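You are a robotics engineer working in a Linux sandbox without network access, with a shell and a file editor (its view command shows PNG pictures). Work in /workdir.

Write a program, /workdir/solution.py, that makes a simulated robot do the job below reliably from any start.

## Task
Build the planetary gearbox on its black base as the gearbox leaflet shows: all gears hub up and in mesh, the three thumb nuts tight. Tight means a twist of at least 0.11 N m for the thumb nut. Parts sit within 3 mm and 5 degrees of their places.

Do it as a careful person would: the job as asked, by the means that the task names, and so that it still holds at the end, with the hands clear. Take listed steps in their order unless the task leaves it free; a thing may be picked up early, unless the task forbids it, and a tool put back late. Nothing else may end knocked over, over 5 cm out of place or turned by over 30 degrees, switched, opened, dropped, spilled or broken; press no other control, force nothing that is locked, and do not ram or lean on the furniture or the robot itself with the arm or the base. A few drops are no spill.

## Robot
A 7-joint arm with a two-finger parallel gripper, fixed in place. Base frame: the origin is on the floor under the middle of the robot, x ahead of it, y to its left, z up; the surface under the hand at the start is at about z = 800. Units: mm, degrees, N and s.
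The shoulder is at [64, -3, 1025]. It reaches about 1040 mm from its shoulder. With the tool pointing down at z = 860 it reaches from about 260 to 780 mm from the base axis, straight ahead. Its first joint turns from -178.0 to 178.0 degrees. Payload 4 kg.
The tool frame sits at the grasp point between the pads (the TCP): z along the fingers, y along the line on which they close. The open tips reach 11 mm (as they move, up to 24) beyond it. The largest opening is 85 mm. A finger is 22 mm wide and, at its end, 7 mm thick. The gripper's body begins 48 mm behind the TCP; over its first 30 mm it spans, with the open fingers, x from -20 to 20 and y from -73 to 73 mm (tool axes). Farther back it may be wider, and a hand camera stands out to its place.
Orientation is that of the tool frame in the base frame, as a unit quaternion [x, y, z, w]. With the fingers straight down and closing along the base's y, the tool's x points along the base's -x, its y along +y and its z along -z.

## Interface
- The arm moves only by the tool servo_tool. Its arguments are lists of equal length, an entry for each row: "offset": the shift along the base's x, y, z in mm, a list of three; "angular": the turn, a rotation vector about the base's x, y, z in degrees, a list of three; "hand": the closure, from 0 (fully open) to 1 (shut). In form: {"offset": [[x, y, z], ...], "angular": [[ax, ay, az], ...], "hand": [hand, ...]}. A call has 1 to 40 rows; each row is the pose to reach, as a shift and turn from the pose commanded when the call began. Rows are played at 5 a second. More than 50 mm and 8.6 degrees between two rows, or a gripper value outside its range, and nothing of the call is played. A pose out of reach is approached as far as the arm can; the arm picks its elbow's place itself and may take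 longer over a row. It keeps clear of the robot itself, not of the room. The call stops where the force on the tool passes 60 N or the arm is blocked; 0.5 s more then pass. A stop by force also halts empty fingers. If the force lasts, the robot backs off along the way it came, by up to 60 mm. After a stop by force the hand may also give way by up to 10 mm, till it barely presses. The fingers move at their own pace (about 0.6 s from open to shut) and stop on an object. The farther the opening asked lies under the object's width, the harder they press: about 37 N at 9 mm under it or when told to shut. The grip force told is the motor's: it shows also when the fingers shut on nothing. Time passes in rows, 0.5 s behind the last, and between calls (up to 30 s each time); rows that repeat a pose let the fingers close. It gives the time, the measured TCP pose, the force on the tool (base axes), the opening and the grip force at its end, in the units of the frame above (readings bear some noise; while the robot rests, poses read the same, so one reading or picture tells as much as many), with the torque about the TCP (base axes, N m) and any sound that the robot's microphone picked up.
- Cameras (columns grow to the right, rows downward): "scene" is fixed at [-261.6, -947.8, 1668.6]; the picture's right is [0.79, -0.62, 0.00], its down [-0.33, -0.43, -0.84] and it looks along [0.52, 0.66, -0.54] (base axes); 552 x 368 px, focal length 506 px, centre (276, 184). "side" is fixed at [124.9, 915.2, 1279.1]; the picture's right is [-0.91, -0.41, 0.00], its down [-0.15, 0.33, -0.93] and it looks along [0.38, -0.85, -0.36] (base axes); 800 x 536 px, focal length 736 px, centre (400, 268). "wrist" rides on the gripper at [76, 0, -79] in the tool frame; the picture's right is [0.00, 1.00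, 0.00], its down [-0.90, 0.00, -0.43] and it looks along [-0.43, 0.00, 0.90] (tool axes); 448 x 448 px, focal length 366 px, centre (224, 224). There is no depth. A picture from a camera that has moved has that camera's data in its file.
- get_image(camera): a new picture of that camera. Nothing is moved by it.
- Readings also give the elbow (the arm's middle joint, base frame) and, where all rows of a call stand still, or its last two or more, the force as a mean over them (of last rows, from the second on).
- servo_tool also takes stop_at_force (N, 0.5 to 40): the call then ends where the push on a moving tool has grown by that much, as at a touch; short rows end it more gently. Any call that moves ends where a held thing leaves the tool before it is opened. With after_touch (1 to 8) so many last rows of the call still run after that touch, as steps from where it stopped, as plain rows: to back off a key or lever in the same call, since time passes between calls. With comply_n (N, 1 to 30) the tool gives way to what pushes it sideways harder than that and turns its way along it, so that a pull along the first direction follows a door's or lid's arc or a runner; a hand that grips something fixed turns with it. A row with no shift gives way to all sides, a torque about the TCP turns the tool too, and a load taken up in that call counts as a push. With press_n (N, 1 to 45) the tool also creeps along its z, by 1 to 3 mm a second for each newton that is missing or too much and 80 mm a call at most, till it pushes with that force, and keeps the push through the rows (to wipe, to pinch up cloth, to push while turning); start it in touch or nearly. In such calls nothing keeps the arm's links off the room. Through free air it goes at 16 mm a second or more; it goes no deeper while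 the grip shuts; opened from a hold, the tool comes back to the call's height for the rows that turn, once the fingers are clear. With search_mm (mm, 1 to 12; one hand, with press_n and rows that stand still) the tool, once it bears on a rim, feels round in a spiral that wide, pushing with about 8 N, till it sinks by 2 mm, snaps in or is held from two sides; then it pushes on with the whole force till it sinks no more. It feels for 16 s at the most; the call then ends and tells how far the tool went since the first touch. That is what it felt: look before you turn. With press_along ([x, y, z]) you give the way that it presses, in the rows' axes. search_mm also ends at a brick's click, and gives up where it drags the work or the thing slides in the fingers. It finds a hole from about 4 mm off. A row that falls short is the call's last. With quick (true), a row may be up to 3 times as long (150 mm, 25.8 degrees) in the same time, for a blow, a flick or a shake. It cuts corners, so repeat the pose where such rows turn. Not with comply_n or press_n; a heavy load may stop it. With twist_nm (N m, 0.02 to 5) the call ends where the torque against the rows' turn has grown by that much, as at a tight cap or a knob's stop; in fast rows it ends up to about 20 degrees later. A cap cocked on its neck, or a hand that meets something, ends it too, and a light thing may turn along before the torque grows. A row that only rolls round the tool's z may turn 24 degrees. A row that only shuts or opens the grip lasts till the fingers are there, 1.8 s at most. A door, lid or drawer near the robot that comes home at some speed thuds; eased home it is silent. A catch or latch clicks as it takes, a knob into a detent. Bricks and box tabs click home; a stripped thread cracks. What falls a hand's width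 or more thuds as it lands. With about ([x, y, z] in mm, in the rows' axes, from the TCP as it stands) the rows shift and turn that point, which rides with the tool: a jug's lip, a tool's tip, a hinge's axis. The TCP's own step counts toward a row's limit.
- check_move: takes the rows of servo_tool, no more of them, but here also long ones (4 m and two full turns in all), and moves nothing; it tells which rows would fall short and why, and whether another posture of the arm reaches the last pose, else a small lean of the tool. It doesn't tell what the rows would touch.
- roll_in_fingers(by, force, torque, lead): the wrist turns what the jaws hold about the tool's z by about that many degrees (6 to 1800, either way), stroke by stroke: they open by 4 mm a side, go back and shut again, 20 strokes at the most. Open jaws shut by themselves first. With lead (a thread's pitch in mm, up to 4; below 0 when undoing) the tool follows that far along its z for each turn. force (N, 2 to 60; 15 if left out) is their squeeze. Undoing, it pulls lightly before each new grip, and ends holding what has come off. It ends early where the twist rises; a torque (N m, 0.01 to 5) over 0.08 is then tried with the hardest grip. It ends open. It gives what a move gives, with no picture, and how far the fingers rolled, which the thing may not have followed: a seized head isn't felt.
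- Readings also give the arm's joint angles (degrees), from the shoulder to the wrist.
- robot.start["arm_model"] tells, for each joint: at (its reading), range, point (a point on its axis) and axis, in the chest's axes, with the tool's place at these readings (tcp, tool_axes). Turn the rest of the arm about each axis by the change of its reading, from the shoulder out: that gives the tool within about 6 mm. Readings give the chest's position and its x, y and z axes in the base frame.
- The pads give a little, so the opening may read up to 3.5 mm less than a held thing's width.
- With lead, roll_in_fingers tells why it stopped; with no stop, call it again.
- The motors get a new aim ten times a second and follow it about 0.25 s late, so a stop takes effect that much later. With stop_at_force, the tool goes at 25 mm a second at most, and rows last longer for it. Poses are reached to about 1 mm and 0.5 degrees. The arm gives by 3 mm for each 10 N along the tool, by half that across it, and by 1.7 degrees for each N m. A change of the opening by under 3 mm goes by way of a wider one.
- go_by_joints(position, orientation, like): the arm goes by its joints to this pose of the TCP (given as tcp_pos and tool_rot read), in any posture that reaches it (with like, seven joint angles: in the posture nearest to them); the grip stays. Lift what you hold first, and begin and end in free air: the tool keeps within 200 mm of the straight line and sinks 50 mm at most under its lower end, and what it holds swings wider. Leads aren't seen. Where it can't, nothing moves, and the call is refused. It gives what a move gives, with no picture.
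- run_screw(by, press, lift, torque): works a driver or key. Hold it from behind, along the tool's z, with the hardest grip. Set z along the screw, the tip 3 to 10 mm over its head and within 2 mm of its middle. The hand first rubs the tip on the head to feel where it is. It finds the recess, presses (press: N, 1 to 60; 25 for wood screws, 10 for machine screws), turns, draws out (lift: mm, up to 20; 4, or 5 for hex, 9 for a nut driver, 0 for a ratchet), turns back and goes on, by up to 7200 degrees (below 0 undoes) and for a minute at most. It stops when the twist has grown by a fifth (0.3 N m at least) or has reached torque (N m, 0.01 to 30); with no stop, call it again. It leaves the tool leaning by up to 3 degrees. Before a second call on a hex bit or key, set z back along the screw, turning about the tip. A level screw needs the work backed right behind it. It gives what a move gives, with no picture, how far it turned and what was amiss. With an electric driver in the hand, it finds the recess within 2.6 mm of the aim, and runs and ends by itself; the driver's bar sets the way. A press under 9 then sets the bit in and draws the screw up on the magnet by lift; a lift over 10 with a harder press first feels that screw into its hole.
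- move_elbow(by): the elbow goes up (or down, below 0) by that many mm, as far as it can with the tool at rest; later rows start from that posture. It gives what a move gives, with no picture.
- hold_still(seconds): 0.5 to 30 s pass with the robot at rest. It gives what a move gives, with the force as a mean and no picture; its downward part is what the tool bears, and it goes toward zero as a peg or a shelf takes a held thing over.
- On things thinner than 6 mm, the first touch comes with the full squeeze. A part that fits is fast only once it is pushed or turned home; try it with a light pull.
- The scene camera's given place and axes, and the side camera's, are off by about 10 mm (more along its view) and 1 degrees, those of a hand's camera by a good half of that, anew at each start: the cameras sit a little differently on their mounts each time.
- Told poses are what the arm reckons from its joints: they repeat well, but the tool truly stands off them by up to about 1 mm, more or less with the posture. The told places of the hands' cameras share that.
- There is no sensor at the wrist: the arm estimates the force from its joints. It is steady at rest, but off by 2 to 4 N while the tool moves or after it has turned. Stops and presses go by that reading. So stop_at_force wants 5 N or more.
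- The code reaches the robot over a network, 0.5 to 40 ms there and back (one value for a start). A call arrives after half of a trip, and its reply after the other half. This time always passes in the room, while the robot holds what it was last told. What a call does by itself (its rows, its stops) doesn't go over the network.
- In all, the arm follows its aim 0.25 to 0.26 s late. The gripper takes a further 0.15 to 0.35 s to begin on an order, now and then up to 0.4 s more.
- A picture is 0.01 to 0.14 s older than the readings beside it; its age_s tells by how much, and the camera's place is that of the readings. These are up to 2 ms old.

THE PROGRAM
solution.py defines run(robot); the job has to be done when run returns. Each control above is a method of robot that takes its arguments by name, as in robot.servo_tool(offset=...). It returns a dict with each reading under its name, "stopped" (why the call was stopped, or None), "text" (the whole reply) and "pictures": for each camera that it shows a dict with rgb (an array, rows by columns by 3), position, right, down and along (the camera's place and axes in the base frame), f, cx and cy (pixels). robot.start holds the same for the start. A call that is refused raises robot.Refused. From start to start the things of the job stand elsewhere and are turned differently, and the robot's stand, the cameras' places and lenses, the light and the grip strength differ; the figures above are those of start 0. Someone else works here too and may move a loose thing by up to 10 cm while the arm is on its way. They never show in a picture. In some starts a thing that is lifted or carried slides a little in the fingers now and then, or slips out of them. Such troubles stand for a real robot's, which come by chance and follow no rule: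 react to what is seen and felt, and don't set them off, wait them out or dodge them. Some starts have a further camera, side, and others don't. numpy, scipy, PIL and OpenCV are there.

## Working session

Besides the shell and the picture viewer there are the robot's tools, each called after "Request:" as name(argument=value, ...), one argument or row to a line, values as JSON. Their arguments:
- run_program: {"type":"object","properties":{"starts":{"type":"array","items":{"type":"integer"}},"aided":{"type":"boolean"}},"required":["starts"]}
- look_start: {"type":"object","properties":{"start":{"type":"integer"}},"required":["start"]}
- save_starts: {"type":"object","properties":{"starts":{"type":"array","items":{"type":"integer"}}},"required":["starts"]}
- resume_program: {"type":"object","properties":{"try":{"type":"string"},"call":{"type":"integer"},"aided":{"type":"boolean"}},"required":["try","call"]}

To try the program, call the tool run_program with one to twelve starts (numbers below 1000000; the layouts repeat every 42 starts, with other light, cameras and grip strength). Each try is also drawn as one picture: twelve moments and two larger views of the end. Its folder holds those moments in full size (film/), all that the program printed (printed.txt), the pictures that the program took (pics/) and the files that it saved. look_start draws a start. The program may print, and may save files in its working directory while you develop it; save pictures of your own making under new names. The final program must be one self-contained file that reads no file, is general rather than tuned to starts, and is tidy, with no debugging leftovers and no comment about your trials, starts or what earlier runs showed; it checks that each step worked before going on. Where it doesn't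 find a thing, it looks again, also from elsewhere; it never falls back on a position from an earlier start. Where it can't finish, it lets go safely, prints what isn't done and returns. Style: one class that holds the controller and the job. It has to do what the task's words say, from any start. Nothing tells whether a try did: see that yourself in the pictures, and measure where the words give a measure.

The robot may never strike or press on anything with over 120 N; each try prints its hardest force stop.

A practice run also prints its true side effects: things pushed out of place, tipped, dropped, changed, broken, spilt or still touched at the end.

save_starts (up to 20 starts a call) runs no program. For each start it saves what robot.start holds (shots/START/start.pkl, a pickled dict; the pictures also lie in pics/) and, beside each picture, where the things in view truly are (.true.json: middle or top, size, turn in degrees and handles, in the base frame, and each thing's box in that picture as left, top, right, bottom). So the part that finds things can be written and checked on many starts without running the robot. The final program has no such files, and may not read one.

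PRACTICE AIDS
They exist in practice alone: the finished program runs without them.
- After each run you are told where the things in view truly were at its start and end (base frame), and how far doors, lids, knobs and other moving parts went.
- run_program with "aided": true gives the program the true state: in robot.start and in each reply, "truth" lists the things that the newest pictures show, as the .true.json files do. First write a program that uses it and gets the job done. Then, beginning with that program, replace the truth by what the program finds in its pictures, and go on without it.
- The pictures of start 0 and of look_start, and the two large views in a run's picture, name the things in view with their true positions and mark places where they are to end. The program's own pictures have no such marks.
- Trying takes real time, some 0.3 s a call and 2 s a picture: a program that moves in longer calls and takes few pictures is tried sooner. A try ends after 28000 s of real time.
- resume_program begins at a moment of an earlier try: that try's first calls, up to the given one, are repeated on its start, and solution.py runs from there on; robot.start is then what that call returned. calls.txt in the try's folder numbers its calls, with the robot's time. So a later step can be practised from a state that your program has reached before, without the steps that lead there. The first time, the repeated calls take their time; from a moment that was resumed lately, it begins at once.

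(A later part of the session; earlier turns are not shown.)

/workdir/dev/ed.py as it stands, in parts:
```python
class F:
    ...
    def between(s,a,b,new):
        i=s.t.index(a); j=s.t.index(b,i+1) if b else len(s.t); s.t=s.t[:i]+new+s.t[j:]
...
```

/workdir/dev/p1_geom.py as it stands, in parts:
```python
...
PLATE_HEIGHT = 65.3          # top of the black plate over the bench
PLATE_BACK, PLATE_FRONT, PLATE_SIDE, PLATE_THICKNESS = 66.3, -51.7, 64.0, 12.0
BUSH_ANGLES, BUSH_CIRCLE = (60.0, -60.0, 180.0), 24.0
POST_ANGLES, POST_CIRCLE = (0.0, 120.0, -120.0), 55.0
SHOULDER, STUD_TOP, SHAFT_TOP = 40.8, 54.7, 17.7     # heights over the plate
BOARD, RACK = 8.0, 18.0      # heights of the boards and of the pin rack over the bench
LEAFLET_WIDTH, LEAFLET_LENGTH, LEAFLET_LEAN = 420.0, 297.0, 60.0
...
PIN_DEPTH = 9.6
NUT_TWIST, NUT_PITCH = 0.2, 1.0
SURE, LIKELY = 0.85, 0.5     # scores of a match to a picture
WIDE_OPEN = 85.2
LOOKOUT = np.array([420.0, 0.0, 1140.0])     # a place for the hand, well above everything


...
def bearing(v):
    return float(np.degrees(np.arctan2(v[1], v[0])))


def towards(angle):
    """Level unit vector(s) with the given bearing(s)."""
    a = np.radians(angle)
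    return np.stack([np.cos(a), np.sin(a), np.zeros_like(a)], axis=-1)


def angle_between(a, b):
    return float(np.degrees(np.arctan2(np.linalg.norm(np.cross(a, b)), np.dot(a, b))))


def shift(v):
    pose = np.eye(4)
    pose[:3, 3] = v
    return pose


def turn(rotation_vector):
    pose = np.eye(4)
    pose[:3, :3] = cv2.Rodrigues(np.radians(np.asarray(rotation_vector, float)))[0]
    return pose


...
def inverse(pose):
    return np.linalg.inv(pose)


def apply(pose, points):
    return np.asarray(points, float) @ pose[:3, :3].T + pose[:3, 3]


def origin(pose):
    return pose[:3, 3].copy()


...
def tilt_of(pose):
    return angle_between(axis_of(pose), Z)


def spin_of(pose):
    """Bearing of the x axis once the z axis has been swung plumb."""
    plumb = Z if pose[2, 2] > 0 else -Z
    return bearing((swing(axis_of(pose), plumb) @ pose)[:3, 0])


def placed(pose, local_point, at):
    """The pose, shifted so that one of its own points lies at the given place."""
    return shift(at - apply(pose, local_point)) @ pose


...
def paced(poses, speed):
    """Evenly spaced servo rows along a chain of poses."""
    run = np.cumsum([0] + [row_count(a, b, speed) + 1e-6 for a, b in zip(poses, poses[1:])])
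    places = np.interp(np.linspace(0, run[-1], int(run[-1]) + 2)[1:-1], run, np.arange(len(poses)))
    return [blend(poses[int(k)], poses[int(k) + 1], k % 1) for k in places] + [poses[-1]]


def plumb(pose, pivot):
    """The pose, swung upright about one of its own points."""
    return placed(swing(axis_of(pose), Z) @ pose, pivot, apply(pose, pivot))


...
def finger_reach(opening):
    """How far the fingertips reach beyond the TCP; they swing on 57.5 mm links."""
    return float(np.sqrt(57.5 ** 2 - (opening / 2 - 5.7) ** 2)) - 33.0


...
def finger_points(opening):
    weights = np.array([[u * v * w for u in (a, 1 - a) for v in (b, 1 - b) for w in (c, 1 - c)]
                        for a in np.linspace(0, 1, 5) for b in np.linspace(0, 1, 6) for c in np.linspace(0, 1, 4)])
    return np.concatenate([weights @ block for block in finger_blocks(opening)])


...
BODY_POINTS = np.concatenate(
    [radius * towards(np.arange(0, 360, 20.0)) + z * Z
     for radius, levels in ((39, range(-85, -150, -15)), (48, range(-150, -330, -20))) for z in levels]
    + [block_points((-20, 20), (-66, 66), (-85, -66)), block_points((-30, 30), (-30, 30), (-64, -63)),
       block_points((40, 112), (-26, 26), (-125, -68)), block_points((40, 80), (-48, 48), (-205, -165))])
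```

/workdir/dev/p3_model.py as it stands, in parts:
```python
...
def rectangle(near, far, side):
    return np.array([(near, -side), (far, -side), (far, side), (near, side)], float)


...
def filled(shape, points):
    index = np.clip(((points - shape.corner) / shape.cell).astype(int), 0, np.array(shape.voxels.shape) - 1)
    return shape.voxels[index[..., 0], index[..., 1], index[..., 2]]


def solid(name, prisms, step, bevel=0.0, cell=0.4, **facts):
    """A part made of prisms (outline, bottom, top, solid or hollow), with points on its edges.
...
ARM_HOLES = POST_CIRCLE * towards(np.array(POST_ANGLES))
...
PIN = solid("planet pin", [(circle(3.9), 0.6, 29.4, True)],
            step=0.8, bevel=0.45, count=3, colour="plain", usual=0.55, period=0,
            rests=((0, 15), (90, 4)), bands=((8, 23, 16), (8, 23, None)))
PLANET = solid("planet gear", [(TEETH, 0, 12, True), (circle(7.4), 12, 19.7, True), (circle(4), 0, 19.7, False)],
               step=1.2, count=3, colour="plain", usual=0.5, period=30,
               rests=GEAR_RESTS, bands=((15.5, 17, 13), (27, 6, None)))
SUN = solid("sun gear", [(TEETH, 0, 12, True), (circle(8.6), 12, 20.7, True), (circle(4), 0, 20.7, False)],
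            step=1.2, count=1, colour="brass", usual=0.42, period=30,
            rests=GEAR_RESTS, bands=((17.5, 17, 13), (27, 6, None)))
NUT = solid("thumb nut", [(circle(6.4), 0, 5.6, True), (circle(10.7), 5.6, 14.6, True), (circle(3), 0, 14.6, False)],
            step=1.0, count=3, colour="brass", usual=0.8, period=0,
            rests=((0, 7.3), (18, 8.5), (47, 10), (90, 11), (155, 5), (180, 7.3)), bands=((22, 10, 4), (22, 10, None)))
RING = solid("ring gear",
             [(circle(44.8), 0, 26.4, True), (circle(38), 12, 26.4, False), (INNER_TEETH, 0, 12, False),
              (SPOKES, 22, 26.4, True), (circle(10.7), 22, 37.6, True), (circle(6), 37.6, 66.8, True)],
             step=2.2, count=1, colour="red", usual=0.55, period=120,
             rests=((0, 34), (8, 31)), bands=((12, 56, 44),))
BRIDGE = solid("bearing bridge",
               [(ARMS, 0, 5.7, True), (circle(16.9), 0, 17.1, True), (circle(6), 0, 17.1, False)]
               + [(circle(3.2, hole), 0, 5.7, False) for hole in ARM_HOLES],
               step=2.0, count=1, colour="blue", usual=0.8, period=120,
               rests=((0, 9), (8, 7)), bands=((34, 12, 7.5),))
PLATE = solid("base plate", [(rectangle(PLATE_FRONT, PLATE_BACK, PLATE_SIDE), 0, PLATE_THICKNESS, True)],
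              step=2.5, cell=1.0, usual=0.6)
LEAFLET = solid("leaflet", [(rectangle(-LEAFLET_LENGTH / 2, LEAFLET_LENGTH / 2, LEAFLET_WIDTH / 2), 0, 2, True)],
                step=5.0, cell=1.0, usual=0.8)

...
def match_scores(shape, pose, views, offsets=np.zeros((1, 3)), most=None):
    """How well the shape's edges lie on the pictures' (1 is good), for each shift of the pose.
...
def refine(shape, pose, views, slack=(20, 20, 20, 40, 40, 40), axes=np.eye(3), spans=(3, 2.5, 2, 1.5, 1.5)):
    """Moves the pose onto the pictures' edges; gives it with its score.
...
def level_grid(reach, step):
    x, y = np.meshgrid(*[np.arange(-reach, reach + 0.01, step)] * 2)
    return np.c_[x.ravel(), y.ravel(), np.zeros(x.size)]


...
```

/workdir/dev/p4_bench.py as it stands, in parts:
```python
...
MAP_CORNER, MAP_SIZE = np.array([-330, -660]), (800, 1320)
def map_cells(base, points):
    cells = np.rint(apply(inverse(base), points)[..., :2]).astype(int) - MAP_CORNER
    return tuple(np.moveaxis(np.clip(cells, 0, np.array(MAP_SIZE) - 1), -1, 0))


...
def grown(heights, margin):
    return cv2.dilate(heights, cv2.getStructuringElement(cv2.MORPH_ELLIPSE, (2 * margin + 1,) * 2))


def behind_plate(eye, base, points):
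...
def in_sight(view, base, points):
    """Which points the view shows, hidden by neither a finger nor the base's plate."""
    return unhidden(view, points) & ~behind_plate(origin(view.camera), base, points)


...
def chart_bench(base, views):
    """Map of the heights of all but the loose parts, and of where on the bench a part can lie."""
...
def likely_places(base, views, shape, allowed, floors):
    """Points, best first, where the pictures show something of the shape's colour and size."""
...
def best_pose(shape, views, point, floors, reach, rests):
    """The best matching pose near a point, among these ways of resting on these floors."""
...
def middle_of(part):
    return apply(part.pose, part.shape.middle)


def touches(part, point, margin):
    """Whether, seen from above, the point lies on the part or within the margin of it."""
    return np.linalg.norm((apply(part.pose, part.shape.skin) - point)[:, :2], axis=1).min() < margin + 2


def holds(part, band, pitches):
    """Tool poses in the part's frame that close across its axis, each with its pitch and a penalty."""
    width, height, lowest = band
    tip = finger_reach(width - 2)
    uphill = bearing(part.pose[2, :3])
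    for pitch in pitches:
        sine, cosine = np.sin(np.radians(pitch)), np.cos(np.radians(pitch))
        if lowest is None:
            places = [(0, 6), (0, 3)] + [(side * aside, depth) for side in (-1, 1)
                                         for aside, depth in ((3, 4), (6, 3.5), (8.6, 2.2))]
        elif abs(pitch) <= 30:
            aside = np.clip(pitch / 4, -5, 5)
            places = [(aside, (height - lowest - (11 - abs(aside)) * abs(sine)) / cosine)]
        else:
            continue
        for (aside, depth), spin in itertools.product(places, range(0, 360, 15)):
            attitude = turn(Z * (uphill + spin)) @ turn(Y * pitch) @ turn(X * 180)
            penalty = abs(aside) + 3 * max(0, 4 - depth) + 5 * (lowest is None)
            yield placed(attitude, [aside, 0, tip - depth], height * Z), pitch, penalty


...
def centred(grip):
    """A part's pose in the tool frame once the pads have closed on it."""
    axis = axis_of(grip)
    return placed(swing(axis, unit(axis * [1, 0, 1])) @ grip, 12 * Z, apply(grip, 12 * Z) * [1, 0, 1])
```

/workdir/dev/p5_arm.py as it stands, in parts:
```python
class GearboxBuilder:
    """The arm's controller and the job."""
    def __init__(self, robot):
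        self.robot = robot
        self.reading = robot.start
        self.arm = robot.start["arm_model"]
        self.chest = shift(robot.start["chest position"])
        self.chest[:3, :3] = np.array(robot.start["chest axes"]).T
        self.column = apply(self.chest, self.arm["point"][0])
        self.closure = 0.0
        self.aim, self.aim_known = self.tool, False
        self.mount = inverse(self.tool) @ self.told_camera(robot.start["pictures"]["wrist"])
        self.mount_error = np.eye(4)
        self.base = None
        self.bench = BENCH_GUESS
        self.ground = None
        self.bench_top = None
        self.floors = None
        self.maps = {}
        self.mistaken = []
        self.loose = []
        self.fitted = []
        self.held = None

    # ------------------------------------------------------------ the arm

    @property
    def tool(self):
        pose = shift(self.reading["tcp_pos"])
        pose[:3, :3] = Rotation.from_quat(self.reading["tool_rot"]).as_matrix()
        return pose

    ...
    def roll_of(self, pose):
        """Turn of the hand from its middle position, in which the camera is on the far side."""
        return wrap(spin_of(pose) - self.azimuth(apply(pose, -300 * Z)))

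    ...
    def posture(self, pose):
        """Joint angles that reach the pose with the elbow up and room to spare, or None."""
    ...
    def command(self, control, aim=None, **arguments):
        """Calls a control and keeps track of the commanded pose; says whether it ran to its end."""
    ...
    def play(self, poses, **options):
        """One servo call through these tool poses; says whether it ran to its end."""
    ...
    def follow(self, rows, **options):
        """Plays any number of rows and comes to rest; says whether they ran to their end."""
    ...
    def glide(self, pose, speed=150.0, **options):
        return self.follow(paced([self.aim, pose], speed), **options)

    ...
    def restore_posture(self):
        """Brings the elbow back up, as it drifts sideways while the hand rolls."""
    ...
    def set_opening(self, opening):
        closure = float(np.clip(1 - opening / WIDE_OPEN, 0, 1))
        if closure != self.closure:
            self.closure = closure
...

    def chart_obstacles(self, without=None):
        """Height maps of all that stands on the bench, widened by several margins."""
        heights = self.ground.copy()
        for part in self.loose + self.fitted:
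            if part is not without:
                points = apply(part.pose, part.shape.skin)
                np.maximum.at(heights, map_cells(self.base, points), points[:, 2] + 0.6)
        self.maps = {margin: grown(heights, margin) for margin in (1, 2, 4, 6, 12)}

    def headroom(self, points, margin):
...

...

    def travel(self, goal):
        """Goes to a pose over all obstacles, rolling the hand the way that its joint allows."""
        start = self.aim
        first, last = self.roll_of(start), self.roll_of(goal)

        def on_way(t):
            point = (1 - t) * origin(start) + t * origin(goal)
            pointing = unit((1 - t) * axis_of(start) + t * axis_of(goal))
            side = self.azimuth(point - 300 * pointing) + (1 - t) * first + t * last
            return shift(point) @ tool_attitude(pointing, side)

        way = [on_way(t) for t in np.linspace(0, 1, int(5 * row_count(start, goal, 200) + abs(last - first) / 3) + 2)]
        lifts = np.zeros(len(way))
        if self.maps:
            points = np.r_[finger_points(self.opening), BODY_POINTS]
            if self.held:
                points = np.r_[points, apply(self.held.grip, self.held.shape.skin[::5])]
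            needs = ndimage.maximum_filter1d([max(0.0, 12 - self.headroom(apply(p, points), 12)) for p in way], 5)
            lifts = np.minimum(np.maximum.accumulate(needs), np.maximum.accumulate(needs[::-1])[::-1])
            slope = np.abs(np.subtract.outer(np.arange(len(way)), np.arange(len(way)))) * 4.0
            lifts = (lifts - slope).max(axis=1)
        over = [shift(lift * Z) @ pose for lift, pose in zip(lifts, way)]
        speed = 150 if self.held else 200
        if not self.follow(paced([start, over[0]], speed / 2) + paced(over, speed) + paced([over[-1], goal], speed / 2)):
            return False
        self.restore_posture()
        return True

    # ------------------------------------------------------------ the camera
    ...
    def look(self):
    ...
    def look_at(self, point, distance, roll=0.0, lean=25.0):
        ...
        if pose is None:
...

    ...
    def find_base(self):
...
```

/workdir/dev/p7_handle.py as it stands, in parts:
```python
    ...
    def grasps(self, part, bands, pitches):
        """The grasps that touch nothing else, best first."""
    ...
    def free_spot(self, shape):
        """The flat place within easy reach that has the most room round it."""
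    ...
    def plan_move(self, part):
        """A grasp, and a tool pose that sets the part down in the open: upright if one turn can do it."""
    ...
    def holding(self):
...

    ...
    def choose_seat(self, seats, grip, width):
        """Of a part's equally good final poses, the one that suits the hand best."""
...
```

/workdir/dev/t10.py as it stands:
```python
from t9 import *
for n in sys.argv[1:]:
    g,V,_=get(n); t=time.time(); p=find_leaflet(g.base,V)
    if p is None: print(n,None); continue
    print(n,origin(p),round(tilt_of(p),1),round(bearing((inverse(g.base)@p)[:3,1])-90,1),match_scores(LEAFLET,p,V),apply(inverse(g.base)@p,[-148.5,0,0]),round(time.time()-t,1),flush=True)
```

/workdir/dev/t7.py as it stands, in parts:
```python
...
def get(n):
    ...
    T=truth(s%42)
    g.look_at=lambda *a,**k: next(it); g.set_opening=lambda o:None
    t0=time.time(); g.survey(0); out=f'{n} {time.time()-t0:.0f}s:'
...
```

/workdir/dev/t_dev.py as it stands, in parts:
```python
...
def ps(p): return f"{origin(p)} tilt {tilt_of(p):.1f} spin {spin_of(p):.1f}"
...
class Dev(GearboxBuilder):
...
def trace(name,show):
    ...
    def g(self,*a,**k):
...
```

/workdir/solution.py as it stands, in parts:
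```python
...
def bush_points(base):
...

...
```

```bash
cd /workdir/dev;  export OMP_NUM_THREADS=1 OPENBLAS_NUM_THREADS=1; python3 - <<'EOF'
from ed import F
with F('p3_model.py') as f:
    f('''LEAFLET = solid("leaflet", [(rectangle(-LEAFLET_LENGTH / 2, LEAFLET_LENGTH / 2, LEAFLET_WIDTH / 2), 0, 2, True)],
''','''DARK_PRINT = rectangle(-137, -69.5, 36.6) - [0, 134.2]
LEAFLET = solid("leaflet", [(rectangle(-LEAFLET_LENGTH / 2, LEAFLET_LENGTH / 2, LEAFLET_WIDTH / 2), 0, 2, True),
                            (DARK_PRINT, 0, 2, False)],
''')
    f('rests=((0, 34), (8, 31)), bands=((12, 56, 44),))','rests=((0, 34), (8, 31), (90, 45), (137, 31)), bands=((12, 56, 44), (12, 56, None)))')
with F('p1_geom.py') as f:
    f('NUT_TWIST, NUT_PITCH = 0.2, 1.0\n','TOOTH_HEIGHT, ARM_THICKNESS = 12.0, 5.8\nNUT_PITCH = 1.0\nNUT_TWIST = 0.2              # N m; tight is 0.11 or more\n')
with F('p4_bench.py') as f:
    f('''        for (aside, depth), spin in itertools.product(places, range(0, 360, 15)):
            attitude = turn(Z * (uphill + spin)) @ turn(Y * pitch) @ turn(X * 180)
            penalty = abs(aside) + 3 * max(0, 4 - depth) + 5 * (lowest is None)
            yield placed(attitude, [aside, 0, tip - depth], height * Z), pitch, penalty
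''','''        for aside, depth in places:
            hold = placed(turn(Y * pitch) @ turn(X * 180), [aside, 0, tip - depth], height * Z)
            if not filled(part.shape, apply(hold, fingers)).any():
                penalty = abs(aside) + 3 * max(0, 4 - depth) + 5 * (lowest is None)
                yield from ((turn(Z * (uphill + spin)) @ hold, pitch, penalty) for spin in range(0, 360, 15))
''')
    f('    tip = finger_reach(width - 2)\n','    tip, fingers = finger_reach(width - 2), finger_points(width + 2)\n')
with F('p5_arm.py') as f:
    f('''        self.held = None

''','''        self.held = None
        self.setbacks = 0
        self.chance = np.random.default_rng(0)

''')
    f('''    def chart_obstacles(self, without=None):
        """Height maps of all that stands on the bench, widened by several margins."""
        heights = self.ground.copy()
        for part in self.loose + self.fitted:
            if part is not without:
                points = apply(part.pose, part.shape.skin)
                np.maximum.at(heights, map_cells(self.base, points), points[:, 2] + 0.6)
''','''    def heights_with(self, parts):
        heights = self.ground.copy()
        for part in parts:
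            points = apply(part.pose, part.shape.skin)
            np.maximum.at(heights, map_cells(self.base, points), points[:, 2] + 0.6)
        return heights

    def chart_obstacles(self, without=None):
        """Height maps of all that stands on the bench, widened by several margins."""
        heights = self.heights_with([part for part in self.loose + self.fitted if part is not without])
''')
    f('''    def travel(self, goal):''','''    def open_in_the_clear(self, opening):
        """Moves the empty fingers, after rising if they would brush something."""
        if self.maps:
            swept = np.concatenate([finger_points(o) for o in np.linspace(self.opening, opening, 6)])
            lift = 6 - self.headroom(apply(self.aim, swept), 6)
            if lift > 0:
                self.glide(self.within_reach(shift(lift * Z) @ self.aim), speed=80)
        self.set_opening(opening)

    def within_reach(self, pose):
        """The pose, shifted level just enough for the elbow to be neither straight nor folded."""
        span = apply(pose, WRIST) - self.shoulder
        level = np.linalg.norm(span[:2])
        nearest, farthest = np.sqrt(np.maximum(np.square([252, 730]) - span[2] ** 2, 0))
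        return shift(towards(bearing(span)) * (np.clip(level, nearest, farthest) - level)) @ pose

    def cheapest(self, choices):
        """Of (cost, tool pose) pairs, the cheapest pose within reach."""
        ranked = sorted(choices, key=lambda choice: choice[0] + self.whim())
        return next((pose for _, pose in ranked if self.posture(pose) is not None), None)

    def whim(self):
        """A random cost, so that what has just failed is tried in another way."""
        return self.chance.uniform(0, 5 * self.setbacks)

    def travel(self, goal):''')
    f('over = [shift(lift * Z) @ pose for','over = [self.within_reach(shift(lift * Z) @ pose) for')
    f('''        if not self.follow(paced([start, over[0]], speed / 2) + paced(over, speed) + paced([over[-1], goal], speed / 2)):
            return False
        self.restore_posture()
        return True
''','''        done = self.follow(paced([start, over[0]], speed / 2) + paced(over, speed) + paced([over[-1], goal], speed / 2))
        if not done:
            self.glide(self.within_reach(shift(25 * Z) @ self.aim), speed=60)
        self.restore_posture()
        return done
''')
    f('''        self.column = apply(self.chest, self.arm["point"][0])
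''','''        self.shoulder = apply(self.chest, self.arm["point"][0][:2] + self.arm["point"][1][2:])
''')
    f.t=f.t.replace('self.column','self.shoulder').replace('apply(pose, -300 * Z)','apply(pose, WRIST)').replace('point - 300 * pointing','point + WRIST[2] * pointing')
    f.t+='''
    def follow_base(self):
        """The base is not bolted down: looks whether it has shifted, and notes where to."""
        self.open_in_the_clear(WIDE_OPEN)
        overhead = self.look_at(origin(self.base), 400)
        plate, offsets = self.base @ shift(-PLATE_THICKNESS * Z), level_grid(120, 1.5)
        trials = [(match_scores(PLATE, pose, [overhead], offsets, 200), pose)
                  for pose in (plate @ turn(Z * spin) for spin in range(-40, 41, 2))]
        scores, plate = max(trials, key=lambda trial: trial[0].max())
        plate = shift(offsets[scores.argmax()]) @ plate
        views = [self.look_at(origin(plate), 300, roll, 15) for roll in (-70, 70)]
        plate, score = refine(PLATE, plate, [overhead, *filter(None, views)], slack=(9, 9, 0.01, 0.01, 0.01, 9))
        moved = plate @ shift(PLATE_THICKNESS * Z) @ inverse(self.base)
        if score > LIKELY and np.abs(bush_points(moved @ self.base) - bush_points(self.base)).max() > 1.2:
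            self.base = moved @ self.base
            for part in self.fitted:
                part.pose = moved @ part.pose
            self.survey()
'''
with F('p1_geom.py') as f:
    f('WIDE_OPEN = 85.2\n','WIDE_OPEN = 85.2\nWRIST = -309.5 * Z           # where the last three joints meet, in the tool frame\n')
EOF
cat > p6_parts.py <<'EOF'

    # ------------------------------------------------------------ finding the loose parts

    def fitted_of(self, shape):
        return [part for part in self.fitted if part.shape is shape]

    def best_views(self, views, point, radius):
        rim = point + radius * towards(np.arange(0, 360, 45.0))
        shares = [(in_sight(view, self.base, rim).mean(), view) for view in views]
        costs = [(np.linalg.norm(origin(view.camera) - point) / share ** 2, view)
                 for share, view in shares if share > 0.6]
        return [view for _, view in sorted(costs, key=lambda pair: pair[0])[:4]]

    def recognise(self, shape, point, views, reach=8):
        """The best match for a part of this shape near the point, however it lies."""
        part = SimpleNamespace(shape=shape, pose=shift(point - shape.middle), score=0.0)
        views = self.best_views(views, point, shape.radius + 4)
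        if len(views) < 2:
            return part
        around = map_cells(self.base, point + level_grid(shape.radius + 4, 2))
        floors, counts = np.unique(self.floors[around], return_counts=True)
        for rests in (shape.rests[:1], shape.rests[1:2], shape.rests[2:]):
            if rests and (part.score < SURE or shape is NUT):
                pose, score = best_pose(shape, views, point, floors[np.argsort(-counts)[:3]], reach, rests)
                middle = apply(pose, shape.middle)
                if score > part.score and middle[2] > self.floors[map_cells(self.base, middle + level_grid(3, 3))].min():
                    part.pose, part.score = pose, score
        return part

    def survey(self, stagger=0):
        """Pictures the bench all round the base and lists the parts that are still loose."""
        self.open_in_the_clear(WIDE_OPEN)
        rows = ((-125, range(-400, 401, 160)), (0, range(480, -481, -160)), (140, (-400, -250, -110, 0, 110, 250, 400)))
        views = [self.look_at(apply(self.base, [x + stagger / 2, y + stagger, -PLATE_HEIGHT]), 320)
                 for x, row in rows for y in row]
        views = [view for view in views if view]
        self.ground, self.bench_top = chart_bench(self.base, views) or (self.ground, self.bench_top)
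        if self.ground is None:
            return
        self.floors = np.where(self.ground > self.bench + RACK + 1, np.float32(self.bench), self.ground)
        on_plate = ndimage.binary_erosion(PLATE_AREA, iterations=2) & self.lost_one
        self.floors[on_plate] = np.round(grown(self.heights_with(self.fitted), 4))[on_plate]
        self.loose = []
        for shape in (RING, BRIDGE, NUT, SUN, PLANET, PIN):
            if len(self.fitted_of(shape)) < shape.count:
                self.list_parts(shape, views, self.bench_top | on_plate)
        self.chart_obstacles()

    def list_parts(self, shape, views, allowed):
        """Adds the best matches to the loose parts; for pins, which are faint, also doubtful ones."""
        matches = [self.recognise(shape, point, views)
                   for point in likely_places(self.base, views, shape, allowed, self.floors)
                   if not any(touches(part, point, 3) for part in self.loose)]
        wanted = shape.count - len(self.fitted_of(shape))
        for part in sorted(matches, key=lambda match: -match.score):
            known = self.loose + [other for other in self.mistaken if other.shape is shape]
            if (wanted and part.score > (0.45 if shape is PIN else 0.3)
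                    and not any(touches(other, middle_of(part), 3) for other in known)):
                self.loose.append(part)
                wanted -= part.score > SURE or shape is not PIN

    def close_view(self, point, radius, others):
        """A picture of the point from as near as is safe, from another side than the other views."""
        points = np.r_[finger_points(self.opening), BODY_POINTS]
        rim = point + radius * towards(np.arange(0, 360, 45.0)) - 5 * Z
        choices = []
        for roll, lean in itertools.product(range(-150, 151, 30), (-5, 10, 25, 45)):
            for distance in range(150 + int(radius), 300, 15):
                pose = placed(self.attitude(point, roll, lean), apply(self.mount, distance * Z), point)
                if self.headroom(apply(pose, points), 12) > 14:
                    eye = apply(pose, origin(self.mount))
                    apart = min([angle_between(eye - point, origin(view.camera) - point) for view in others] + [40])
                    cost = distance + 0.15 * abs(roll - self.roll_of(self.aim)) - 4 * apart
                    cost += 1.5 * abs(angle_between(eye - point, Z) - 28)
                    choices.append((cost + 300 * behind_plate(eye, self.base, rim).mean(), pose))
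                    break
        pose = self.cheapest(choices)
        return self.look() if pose is not None and self.travel(pose) else None

    def inspect(self, part, shape):
        """Looks closely from several sides whether the part is there and of this shape, and how it lies."""
        self.open_in_the_clear(WIDE_OPEN)
        views = []
        for _ in range(3):
            views += filter(None, [self.close_view(middle_of(part), shape.radius, views)])
            seen = self.recognise(shape, middle_of(part), views, reach=6)
            if seen.score > SURE:
                break
        if seen.score < 0.6:
            return False
        part.shape, part.pose, part.score = shape, seen.pose, seen.score
        self.level(part)
        return True

    def level(self, part):
        """A part that is nearly upright on a flat place is exactly so."""
        foot = origin(part.pose) + part.shape.radius * towards(np.arange(0, 360, 30.0))
        flat = np.ptp(self.floors[map_cells(self.base, foot)]) < 1
        if tilt_of(part.pose) < (8 if flat or part.shape.radius < 20 else 1):
            part.pose = plumb(part.pose, part.shape.height * 0.7 * Z)

    def locate(self, shape):
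        """A loose part of this shape, freshly measured; looks over the whole bench again if need be."""
        for stagger in (0, 50, -50, 25, None):
            alike = [part for part in self.loose
                     if part.shape is shape or (part.shape.colour == shape.colour and part.score < SURE)]
            for part in sorted(alike, key=lambda p: (p.shape is not shape, self.whim() / 50 - p.score)):
                if self.inspect(part, shape):
                    return part
                if part.shape is shape:
                    self.forget(part)
                    if part.score > SURE:
                        break
                    self.mistaken.append(part)
            if stagger is not None:
                self.mistaken = [] if stagger < 0 else self.mistaken
                self.survey(stagger)
        raise RuntimeError(f"no {shape.name} was found")

    def forget(self, part):
        self.loose = [other for other in self.loose if other is not part]
        self.chart_obstacles()

EOF
python3 - <<'EOF'
from ed import F
with F('p4_bench.py') as f:
    f('''    x, y = np.ogrid[:MAP_SIZE[0], :MAP_SIZE[1]]
    x, y = x + MAP_CORNER[0], y + MAP_CORNER[1]
    plate = (x > PLATE_FRONT - 1) & (x < PLATE_BACK + 1) & (np.abs(y) < PLATE_SIDE + 1)
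    uncharted = (x > 300) | (y < -540) | (y > 580)
''','''    uncharted = (MAP_X > 300) | (MAP_Y < -540) | (MAP_Y > 580)
''')
    f('(plate, PLATE_HEIGHT)','(PLATE_AREA, PLATE_HEIGHT)')
    f('np.hypot(x, y) < 4.5','np.hypot(MAP_X, MAP_Y) < 4.5')
    f('np.hypot(x - post[0], y - post[1])','np.hypot(MAP_X - post[0], MAP_Y - post[1])')
    f('''(800, 1320)
''','''(800, 1320)
MAP_X, MAP_Y = (cells + corner for cells, corner in zip(np.ogrid[:MAP_SIZE[0], :MAP_SIZE[1]], MAP_CORNER))
PLATE_AREA = (MAP_X > PLATE_FRONT - 1) & (MAP_X < PLATE_BACK + 1) & (np.abs(MAP_Y) < PLATE_SIDE + 1)
''')
with F('p5_arm.py') as f:
    f('        self.setbacks = 0\n','        self.lost_one = False\n        self.setbacks = 0\n')
with F('p7_handle.py') as f:
    f('found.append(SimpleNamespace(hold=hold, width=band[0], gap=gap, cost=cost))','found.append(SimpleNamespace(hold=hold, width=band[0], gap=gap, cost=cost + self.whim()))')
    f('''        raise RuntimeError(f"the {shape.name} lies where the hand can't take it")
''','''        return None, None
''')
    f.between('    def holding','    def choose_seat','''    def holding(self):
        return self.held is not None and self.reading["grip_force"] > 3 and self.opening > 4

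    def pick(self, part, grasp):
        """Takes the part and lifts it; says whether it is in the hand as planned."""
        self.chart_obstacles()
        self.open_in_the_clear(grasp.width + grasp.gap)
        if not self.travel(part.pose @ grasp.hold @ shift(-48 * Z)):
            return False
        pose, score = refine(part.shape, part.pose, [self.look()], slack=(2, 2, 0.15, 0.2, 0.2, 2))
        if score < 0.3:
            return False
        part.pose = pose
        self.level(part)
        pose = part.pose @ grasp.hold
        self.glide(pose @ shift(-34 * Z))
        if self.glide(pose, speed=25, stop_at_force=10) or self.glide(pose, speed=15, stop_at_force=10):
            self.set_opening(0)
        if self.closure < 1 or not -4.5 < self.opening - grasp.width < 2:
            self.set_opening(grasp.width + grasp.gap)
            self.glide(pose @ shift(-48 * Z), speed=80)
            return False
        self.held = SimpleNamespace(shape=part.shape, width=grasp.width, grip=centred(inverse(self.tool) @ part.pose))
        self.forget(part)
        self.check_grip()
        self.glide(shift(30 * Z) @ self.aim, speed=60)
        return self.holding()

    def check_grip(self):
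        """Measures how the part lies in the fingers."""
        held, view = self.held, self.look()
        pose, held.score = refine(held.shape, view.tool @ held.grip, [view], slack=(2, 0.3, 0.05, 0.1, 0.5, 2),
                                  axes=view.tool[:3, :3])
        held.grip = inverse(view.tool) @ pose

    def carry(self, target):
        """Brings the held part to a pose in free air and checks on it; says whether it is still held."""
        for _ in range(2):
            if self.holding() and self.travel(target @ inverse(self.held.grip)) and self.holding():
                self.check_grip()
                return True
        return False

    def lower(self, target, speed=8):
        """Lowers the held part until it bears on something; gives its height over the target pose."""
        for _ in range(2):
            self.glide(shift(-(self.height_over(target) + 5) * Z) @ self.aim, speed, stop_at_force=9)
            if self.height_over(target) < 1.2:
                break
        return self.height_over(target)

    def height_over(self, target):
        return (self.tool @ self.held.grip)[2, 3] - target[2, 3]

    def let_go(self, gap=4):
        """Opens the fingers a little and draws them back."""
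        part = SimpleNamespace(shape=self.held.shape, pose=self.tool @ self.held.grip, score=2.0)
        self.set_opening(self.held.width + gap)
        self.held = None
        self.glide(self.aim @ shift(-48 * Z), speed=80)
        return part

    def set_down(self, target):
        """Puts the held part on the bench; says whether it got there."""
        if not self.carry(shift(20 * Z) @ target):
            return False
        self.glide(shift(6 * Z) @ target @ inverse(self.held.grip), speed=25, stop_at_force=10)
        self.lower(target, speed=6)
        self.loose.append(self.let_go(gap=10))
        self.chart_obstacles()
        return True

    def empty_hand(self):
        """Puts down a part that did not go in, or looks for one that has slipped out."""
        if self.holding():
            spot = self.free_spot(self.held.shape)
            self.set_down(shift(spot) @ turn(Z * spin_of(self.attitude(spot) @ self.held.grip)))
        if self.holding():
            raise RuntimeError(f"the {self.held.shape.name} could not be put down")
        if self.held:
            self.held, self.lost_one = None, True
            self.survey()

    def fetch(self, shape, seats):
        """Gets a part into the hand, held so that it can be fitted; first sets it upright if need be."""
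        while self.setbacks < 10:
            part = self.locate(shape)
            self.chart_obstacles(without=part)
            small, tilt = shape.radius < 20, tilt_of(part.pose)
            pitches = () if tilt > (1 if small else 20) else (0,) if small else (0, -7, 7, -14, 14)
            grasp = next((g for g in itertools.islice(self.grasps(part, shape.bands[:1], pitches), 40)
                          if self.choose_seat(seats, inverse(g.hold), g.width) is not None), None)
            if grasp is None:
                grasp, target = self.plan_move(part)
                if grasp and self.pick(part, grasp) and self.set_down(target):
                    self.setbacks += 0.2
                    continue
            elif self.pick(part, grasp):
                return
            self.setbacks += 1
            self.empty_hand()
        raise RuntimeError(f"the {shape.name} could not be taken and fitted")

''')
    f('''                    return grasp, pose
''','''                    return grasp, pose @ inverse(grasp.hold)
''')
    f('A grasp, and a tool pose that sets the part down in the open','A grasp, and a pose in the open to set the part down in')
    f('''            pose = seat @ inverse(grip)
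            roll''','''            pose = self.base @ seat @ inverse(grip)
            roll''')
    f('''Of a part's equally good final poses, the one that suits the hand best.''','''Of a part's equally good final poses on the base, the one that suits the hand best.''')
    f.t=f.t.rstrip('\n')+'\n\n'
EOF
cat > p8_job.py <<'EOF'
    # ------------------------------------------------------------ fitting

    def insert(self, seat, entry, rocking):
        """Lowers the held part into its seat; where it catches, feels for the hole or rocks it into mesh."""
        if not self.carry(shift((entry + 14) * Z) @ seat):
            return False
        self.glide(shift((entry + 4) * Z) @ seat @ inverse(self.held.grip), speed=25, stop_at_force=10)
        for attempt in range(5):
            left = self.lower(seat)
            if left < 2.5 or attempt == 4 or not self.holding():
                break
            if (left < min(entry - 3, TOOTH_HEIGHT + 4)) != (attempt == 2):
                self.play([self.aim @ turn(Z * rocking * np.sin(k * np.pi / 10)) for k in range(1, 21)], press_n=4)
            else:
                self.play([self.aim] * 3, press_n=8, search_mm=4)
        if self.holding() and abs(left) < 2.5:
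            return True
        self.glide(shift((entry + 14 - left) * Z) @ self.aim, speed=20)
        return False

    def start_thread(self, seat):
        """Sets the held nut on its stud and turns it until a light pull no longer lifts it."""
        entry = STUD_TOP - SHOULDER - ARM_THICKNESS
        if not self.carry(shift((entry + 14) * Z) @ seat):
            return False
        seat = seat @ turn(Z * (100 - self.roll_of(self.aim)))
        for attempt in range(3):
            self.glide(shift((entry + 8) * Z) @ self.held_pose_at(seat), speed=40)
            self.travel(shift((entry + 14) * Z) @ seat @ inverse(self.held.grip))
            if self.lower(seat) > entry - 0.5 or attempt:
                self.play([self.aim] * 3, press_n=6, search_mm=3)
            pivot = apply(self.aim, origin(self.held.grip))
            self.play([placed(turn(-Z * 8 * k), pivot, pivot) @ self.aim for k in range(1, 21)], press_n=4)
            self.glide(shift(5 * Z) @ self.aim, speed=5, stop_at_force=7)
            if not self.holding():
                break
            if self.height_over(seat) < entry:
                return True
        self.glide(shift(14 * Z) @ self.aim, speed=20)
        return False

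    def held_pose_at(self, seat):
        return placed(self.aim, origin(self.held.grip), origin(seat))

    def roll_nut(self, by, torque):
        """Turns the nut between the fingers; gives how far, and whether the twist rose to the torque."""
        self.command(self.robot.roll_in_fingers, by=by, lead=np.sign(by) * NUT_PITCH, torque=torque)
        self.closure = 1.0 if self.holding() else 1 - self.opening / WIDE_OPEN
        return abs(self.reading.get("fingers rolled", 0)), "torque asked for" in (self.reading["stopped"] or "")

    def tighten(self, seat):
        """Runs the nut down its stud until the twist shows that it is tight on the bridge."""
        rolled = 0
        for torque in (NUT_TWIST,) * 4 + (0.8 * NUT_TWIST, 0.65 * NUT_TWIST):
            turned, tight = self.roll_nut(900, torque)
            rolled += turned
            if tight and self.roll_nut(60, torque)[1]:
                return True
        return False

    def confirm(self, part, seat):
        """Looks whether the part now sits in its seat, and notes how the gears' teeth stand."""
        view = self.look()
        for _ in range(2):
            pose = shift(origin(seat)) @ turn(Z * spin_of(part.pose))
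            part.pose, part.score = refine(part.shape, pose, [view], slack=(0.3, 0.3, 1, 0.1, 0.1, 5))
            if part.score > LIKELY and np.linalg.norm(origin(part.pose) - origin(seat)) < 2.5:
                part.pose = shift(origin(seat)) @ turn(Z * spin_of(part.pose))
                self.fitted.append(part)
                self.chart_obstacles()
                return True
            self.open_in_the_clear(WIDE_OPEN)
            view = self.look_at(origin(seat), 230, lean=0) or view
        return False

    def read_teeth(self):
        """Measures anew how the teeth of the fitted gears stand."""
        self.open_in_the_clear(WIDE_OPEN)
        views = [self.look_at(origin(self.base), 210)]
        for gear in self.fitted_of(SUN) + self.fitted_of(PLANET) if views[0] else ():
            fits = [refine(gear.shape, gear.pose @ turn(Z * spin), views, slack=(1, 1, 0.1, 0.1, 0.1, 5))
                    for spin in range(0, 30, 5)]
            gear.pose = shift(origin(gear.pose)) @ turn(Z * spin_of(max(fits, key=lambda fit: fit[1])[0]))

    def tooth_phase(self, shape):
        spins = [spin_of(inverse(self.base) @ gear.pose) for gear in self.fitted_of(shape)]
        return np.angle(np.exp(12j * np.radians(spins)).sum(), deg=True) / 12

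    def seat_spins(self, shape):
        """The turns about its axis, on the base, at which a part goes in."""
        if shape is PLANET:
            return 15 - self.tooth_phase(SUN) + np.arange(0, 360, 30)
        if shape is RING:
            return 5 + self.tooth_phase(PLANET) / 3 + np.arange(0, 360, 10)
        return POST_ANGLES if shape is BRIDGE else np.arange(0, 360, 6)

    def fit(self, shape, place, entry=0.0, rocking=0.0):
        """Fits one part at a place on the base, trying again until it is seen to be there."""
        self.setbacks = 0
        while True:
            if shape is PLANET or shape is RING:
                self.read_teeth()
            seats = [shift(place) @ turn(Z * spin) for spin in self.seat_spins(shape)]
            self.fetch(shape, seats)
            seat = self.choose_seat(seats, self.held.grip, self.held.width)
            if seat is not None and (self.start_thread(seat) if shape is NUT else self.insert(seat, entry, rocking)):
                tight = shape is not NUT or self.tighten(seat)
                if self.confirm(self.let_go(), seat):
                    if not tight:
                        raise RuntimeError("a thumb nut does not get tight")
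                    return
                self.lost_one = True
            caught = self.holding()
            self.setbacks += 1
            self.empty_hand()
            if caught:
                self.follow_base()

    # ------------------------------------------------------------ the job

    def build(self):
        self.find_base()
        bushes = BUSH_CIRCLE * towards(np.array(BUSH_ANGLES))
        for bush in bushes:
            self.fit(PIN, bush - PIN_DEPTH * Z, entry=PIN_DEPTH, rocking=10)
        self.loose = [part for part in self.loose if part.shape is not PIN]
        self.fit(SUN, 0 * Z, entry=SHAFT_TOP, rocking=10)
        for bush in bushes:
            self.fit(PLANET, bush, entry=PIN.height - PIN_DEPTH, rocking=14)
        self.fit(RING, 0 * Z, entry=STUD_TOP - 4, rocking=5)
        self.fit(BRIDGE, SHOULDER * Z, entry=RING.height - SHOULDER, rocking=3)
        for hole in ARM_HOLES:
            self.fit(NUT, hole + (SHOULDER + ARM_THICKNESS) * Z)

    def withdraw(self):
        """Lowers anything still held until it rests, lets go, and lifts the hand clear."""
        if self.holding():
            self.lower(shift(self.bench * Z), speed=25)
            self.let_go()
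        self.held = None
        self.travel(shift(LOOKOUT) @ self.attitude(LOOKOUT))

    def run(self):
        try:
            self.build()
            print("The gearbox is built and its three thumb nuts are tight.")
        except (RuntimeError, self.robot.Refused) as trouble:
            left = [f"{shape.count - len(self.fitted_of(shape))} x {shape.name}"
                    for shape in (PIN, SUN, PLANET, RING, BRIDGE, NUT) if len(self.fitted_of(shape)) < shape.count]
            print(f"Not finished: {trouble}. Still to fit: {', '.join(left) or 'nothing'}.")
        self.withdraw()


def run(robot):
    GearboxBuilder(robot).run()
EOF
python3 - <<'EOF'
from ed import F
with F('t_dev.py') as f:
    f("trace('inspect',lambda s,r,b,p:(r,p.shape.name,middle_of(p),'tilt',tilt_of(p.pose),'score',p.score,len(p.views)))","trace('inspect',lambda s,r,b,p,sh:(r,sh.name,middle_of(s.last),'tilt',tilt_of(s.last.pose),'score',s.last.score,'was',p.score))")
    f("    def look(self):","    def recognise(self,*a,**k):\n        self.last=super().recognise(*a,**k); return self.last\n    def look(self):")
    f("(ps(r[1]),'part',ps(r[1]@inverse(r[0].hold)))","(ps(r[1]@r[0].hold),'part',ps(r[1]))")
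    f("trace('check_grip',lambda s,r,b,*a:(r,origin","trace('check_grip',lambda s,r,b,*a:(s.held.shape.name,origin")
    f("for n in ('fit','set_down','abandon','insert','screw_on','verify'): trace(n,lambda s,r,b,*a:(r,))","""for n in ('fit','set_down','empty_hand','insert','start_thread','tighten','lower','roll_nut'): trace(n,lambda s,r,b,*a:(r,))
trace('confirm',lambda s,r,b,p,seat:(r,p.shape.name,p.score))
trace('follow_base',lambda s,r,b:(ps(s.base),))
trace('read_teeth',lambda s,r,b:([round(spin_of(inverse(s.base)@g.pose)%30,1) for g in s.fitted[3:]],))""")
    f("getattr(d,'run',d.build)()","d.run()")
EOF
cat > t_quick.py <<'EOF'

Dev.tighten=lambda self,seat: True
_c=Dev.confirm
Dev.confirm=lambda self,part,seat: _c(self,part,shift(5.6*Z)@seat if part.shape is NUT else seat)
EOF
python3 t10.py 010_start0 0 11 33 40; sed -i 's/g.set_opening=lambda o:None/g.open_in_the_clear=lambda o:None/' t7.py t5.py;  python3 t7.py 008_start3 15 40; ./mk.sh dev t_quick.py; python3 -m pyflakes ../solution.py 2>&1 | head
```

```text
010_start0 [734.62 317.94 932.3 ] 60.0 1.6 [1.11] [146.24 262.28 -61.95] 1.5
0 [736.44 304.22 930.39] 59.5 1.4 [0.52] [147.4  247.27 -62.65] 1.4
11 [518.32 568.41 931.07] 59.7 -4.1 [0.79] [181.56 235.33 -62.02] 1.7
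33 [872.75 245.91 933.57] 60.3 3.8 [1.15] [136.73 183.94 -61.93] 1.5
40 [755.96 136.23 934.39] 60.2 -0.5 [1.] [120.33 178.52 -61.24] 1.7
008_start3 25s: pin#9/45,2mm,1.04 pin#25/45,5mm,0.50 pin#8/45,3mm,1.15 FALSE [('pin', 0.71), ('pin', 0.57)]
15 28s: pin#6/45,2mm,1.09 pin#7/45,3mm,1.24 pin#9/45,5mm,0.96 FALSE []
40 20s: pin#22/45,5mm,1.01 pin#14/45,5mm,0.93 pin#18/45,3mm,0.92 FALSE []
python3.13: No module named pyflakes
```

```bash
cd /workdir/dev; ls; cat mk.sh; wc -l p*_*.py t_dev.py t_quick.py; ls ../runs
```

```text
cal0.py
common.py
data.py
ed.py
fit0.pkl
geo0.py
lib0.py
main.py
mk.sh
p1_geom.py
p2_pics.py
p3_model.py
p4_bench.py
p5_arm.py
p6_parts.py
p7_handle.py
p8_job.py
t1.py
t10.py
t2.py
t3.py
t4.py
t5.py
t6.py
t7.py
t8.py
t9.py
t_collect.py
t_dev.py
t_exp.py
t_quick.py
x0.npy
#!/bin/bash
# mk.sh dev -> solution.py with logging tail; mk.sh final -> the clean program
cd /workdir/dev
if [ "$1" = final ]; then cat p[0-9]_*.py > ../solution.py; else cat p[0-9]_*.py t_dev.py $2 > ../solution.py; fi
python3 -m py_compile ../solution.py
  177 p1_geom.py
   90 p2_pics.py
  211 p3_model.py
  222 p4_bench.py
  325 p5_arm.py
  123 p6_parts.py
  165 p7_handle.py
  155 p8_job.py
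   54 t_dev.py
    4 t_quick.py
 1526 total
004_start0
005_start0
006_start0
006_start2
006_start5
007_start1
007_start11
007_start13
007_start15
007_start26
007_start29
007_start33
007_start40
008_start0
008_start3
008_start8
008_start9
009_start3
010_start0
010_start12
010_start8
010_start9
011_start12
```

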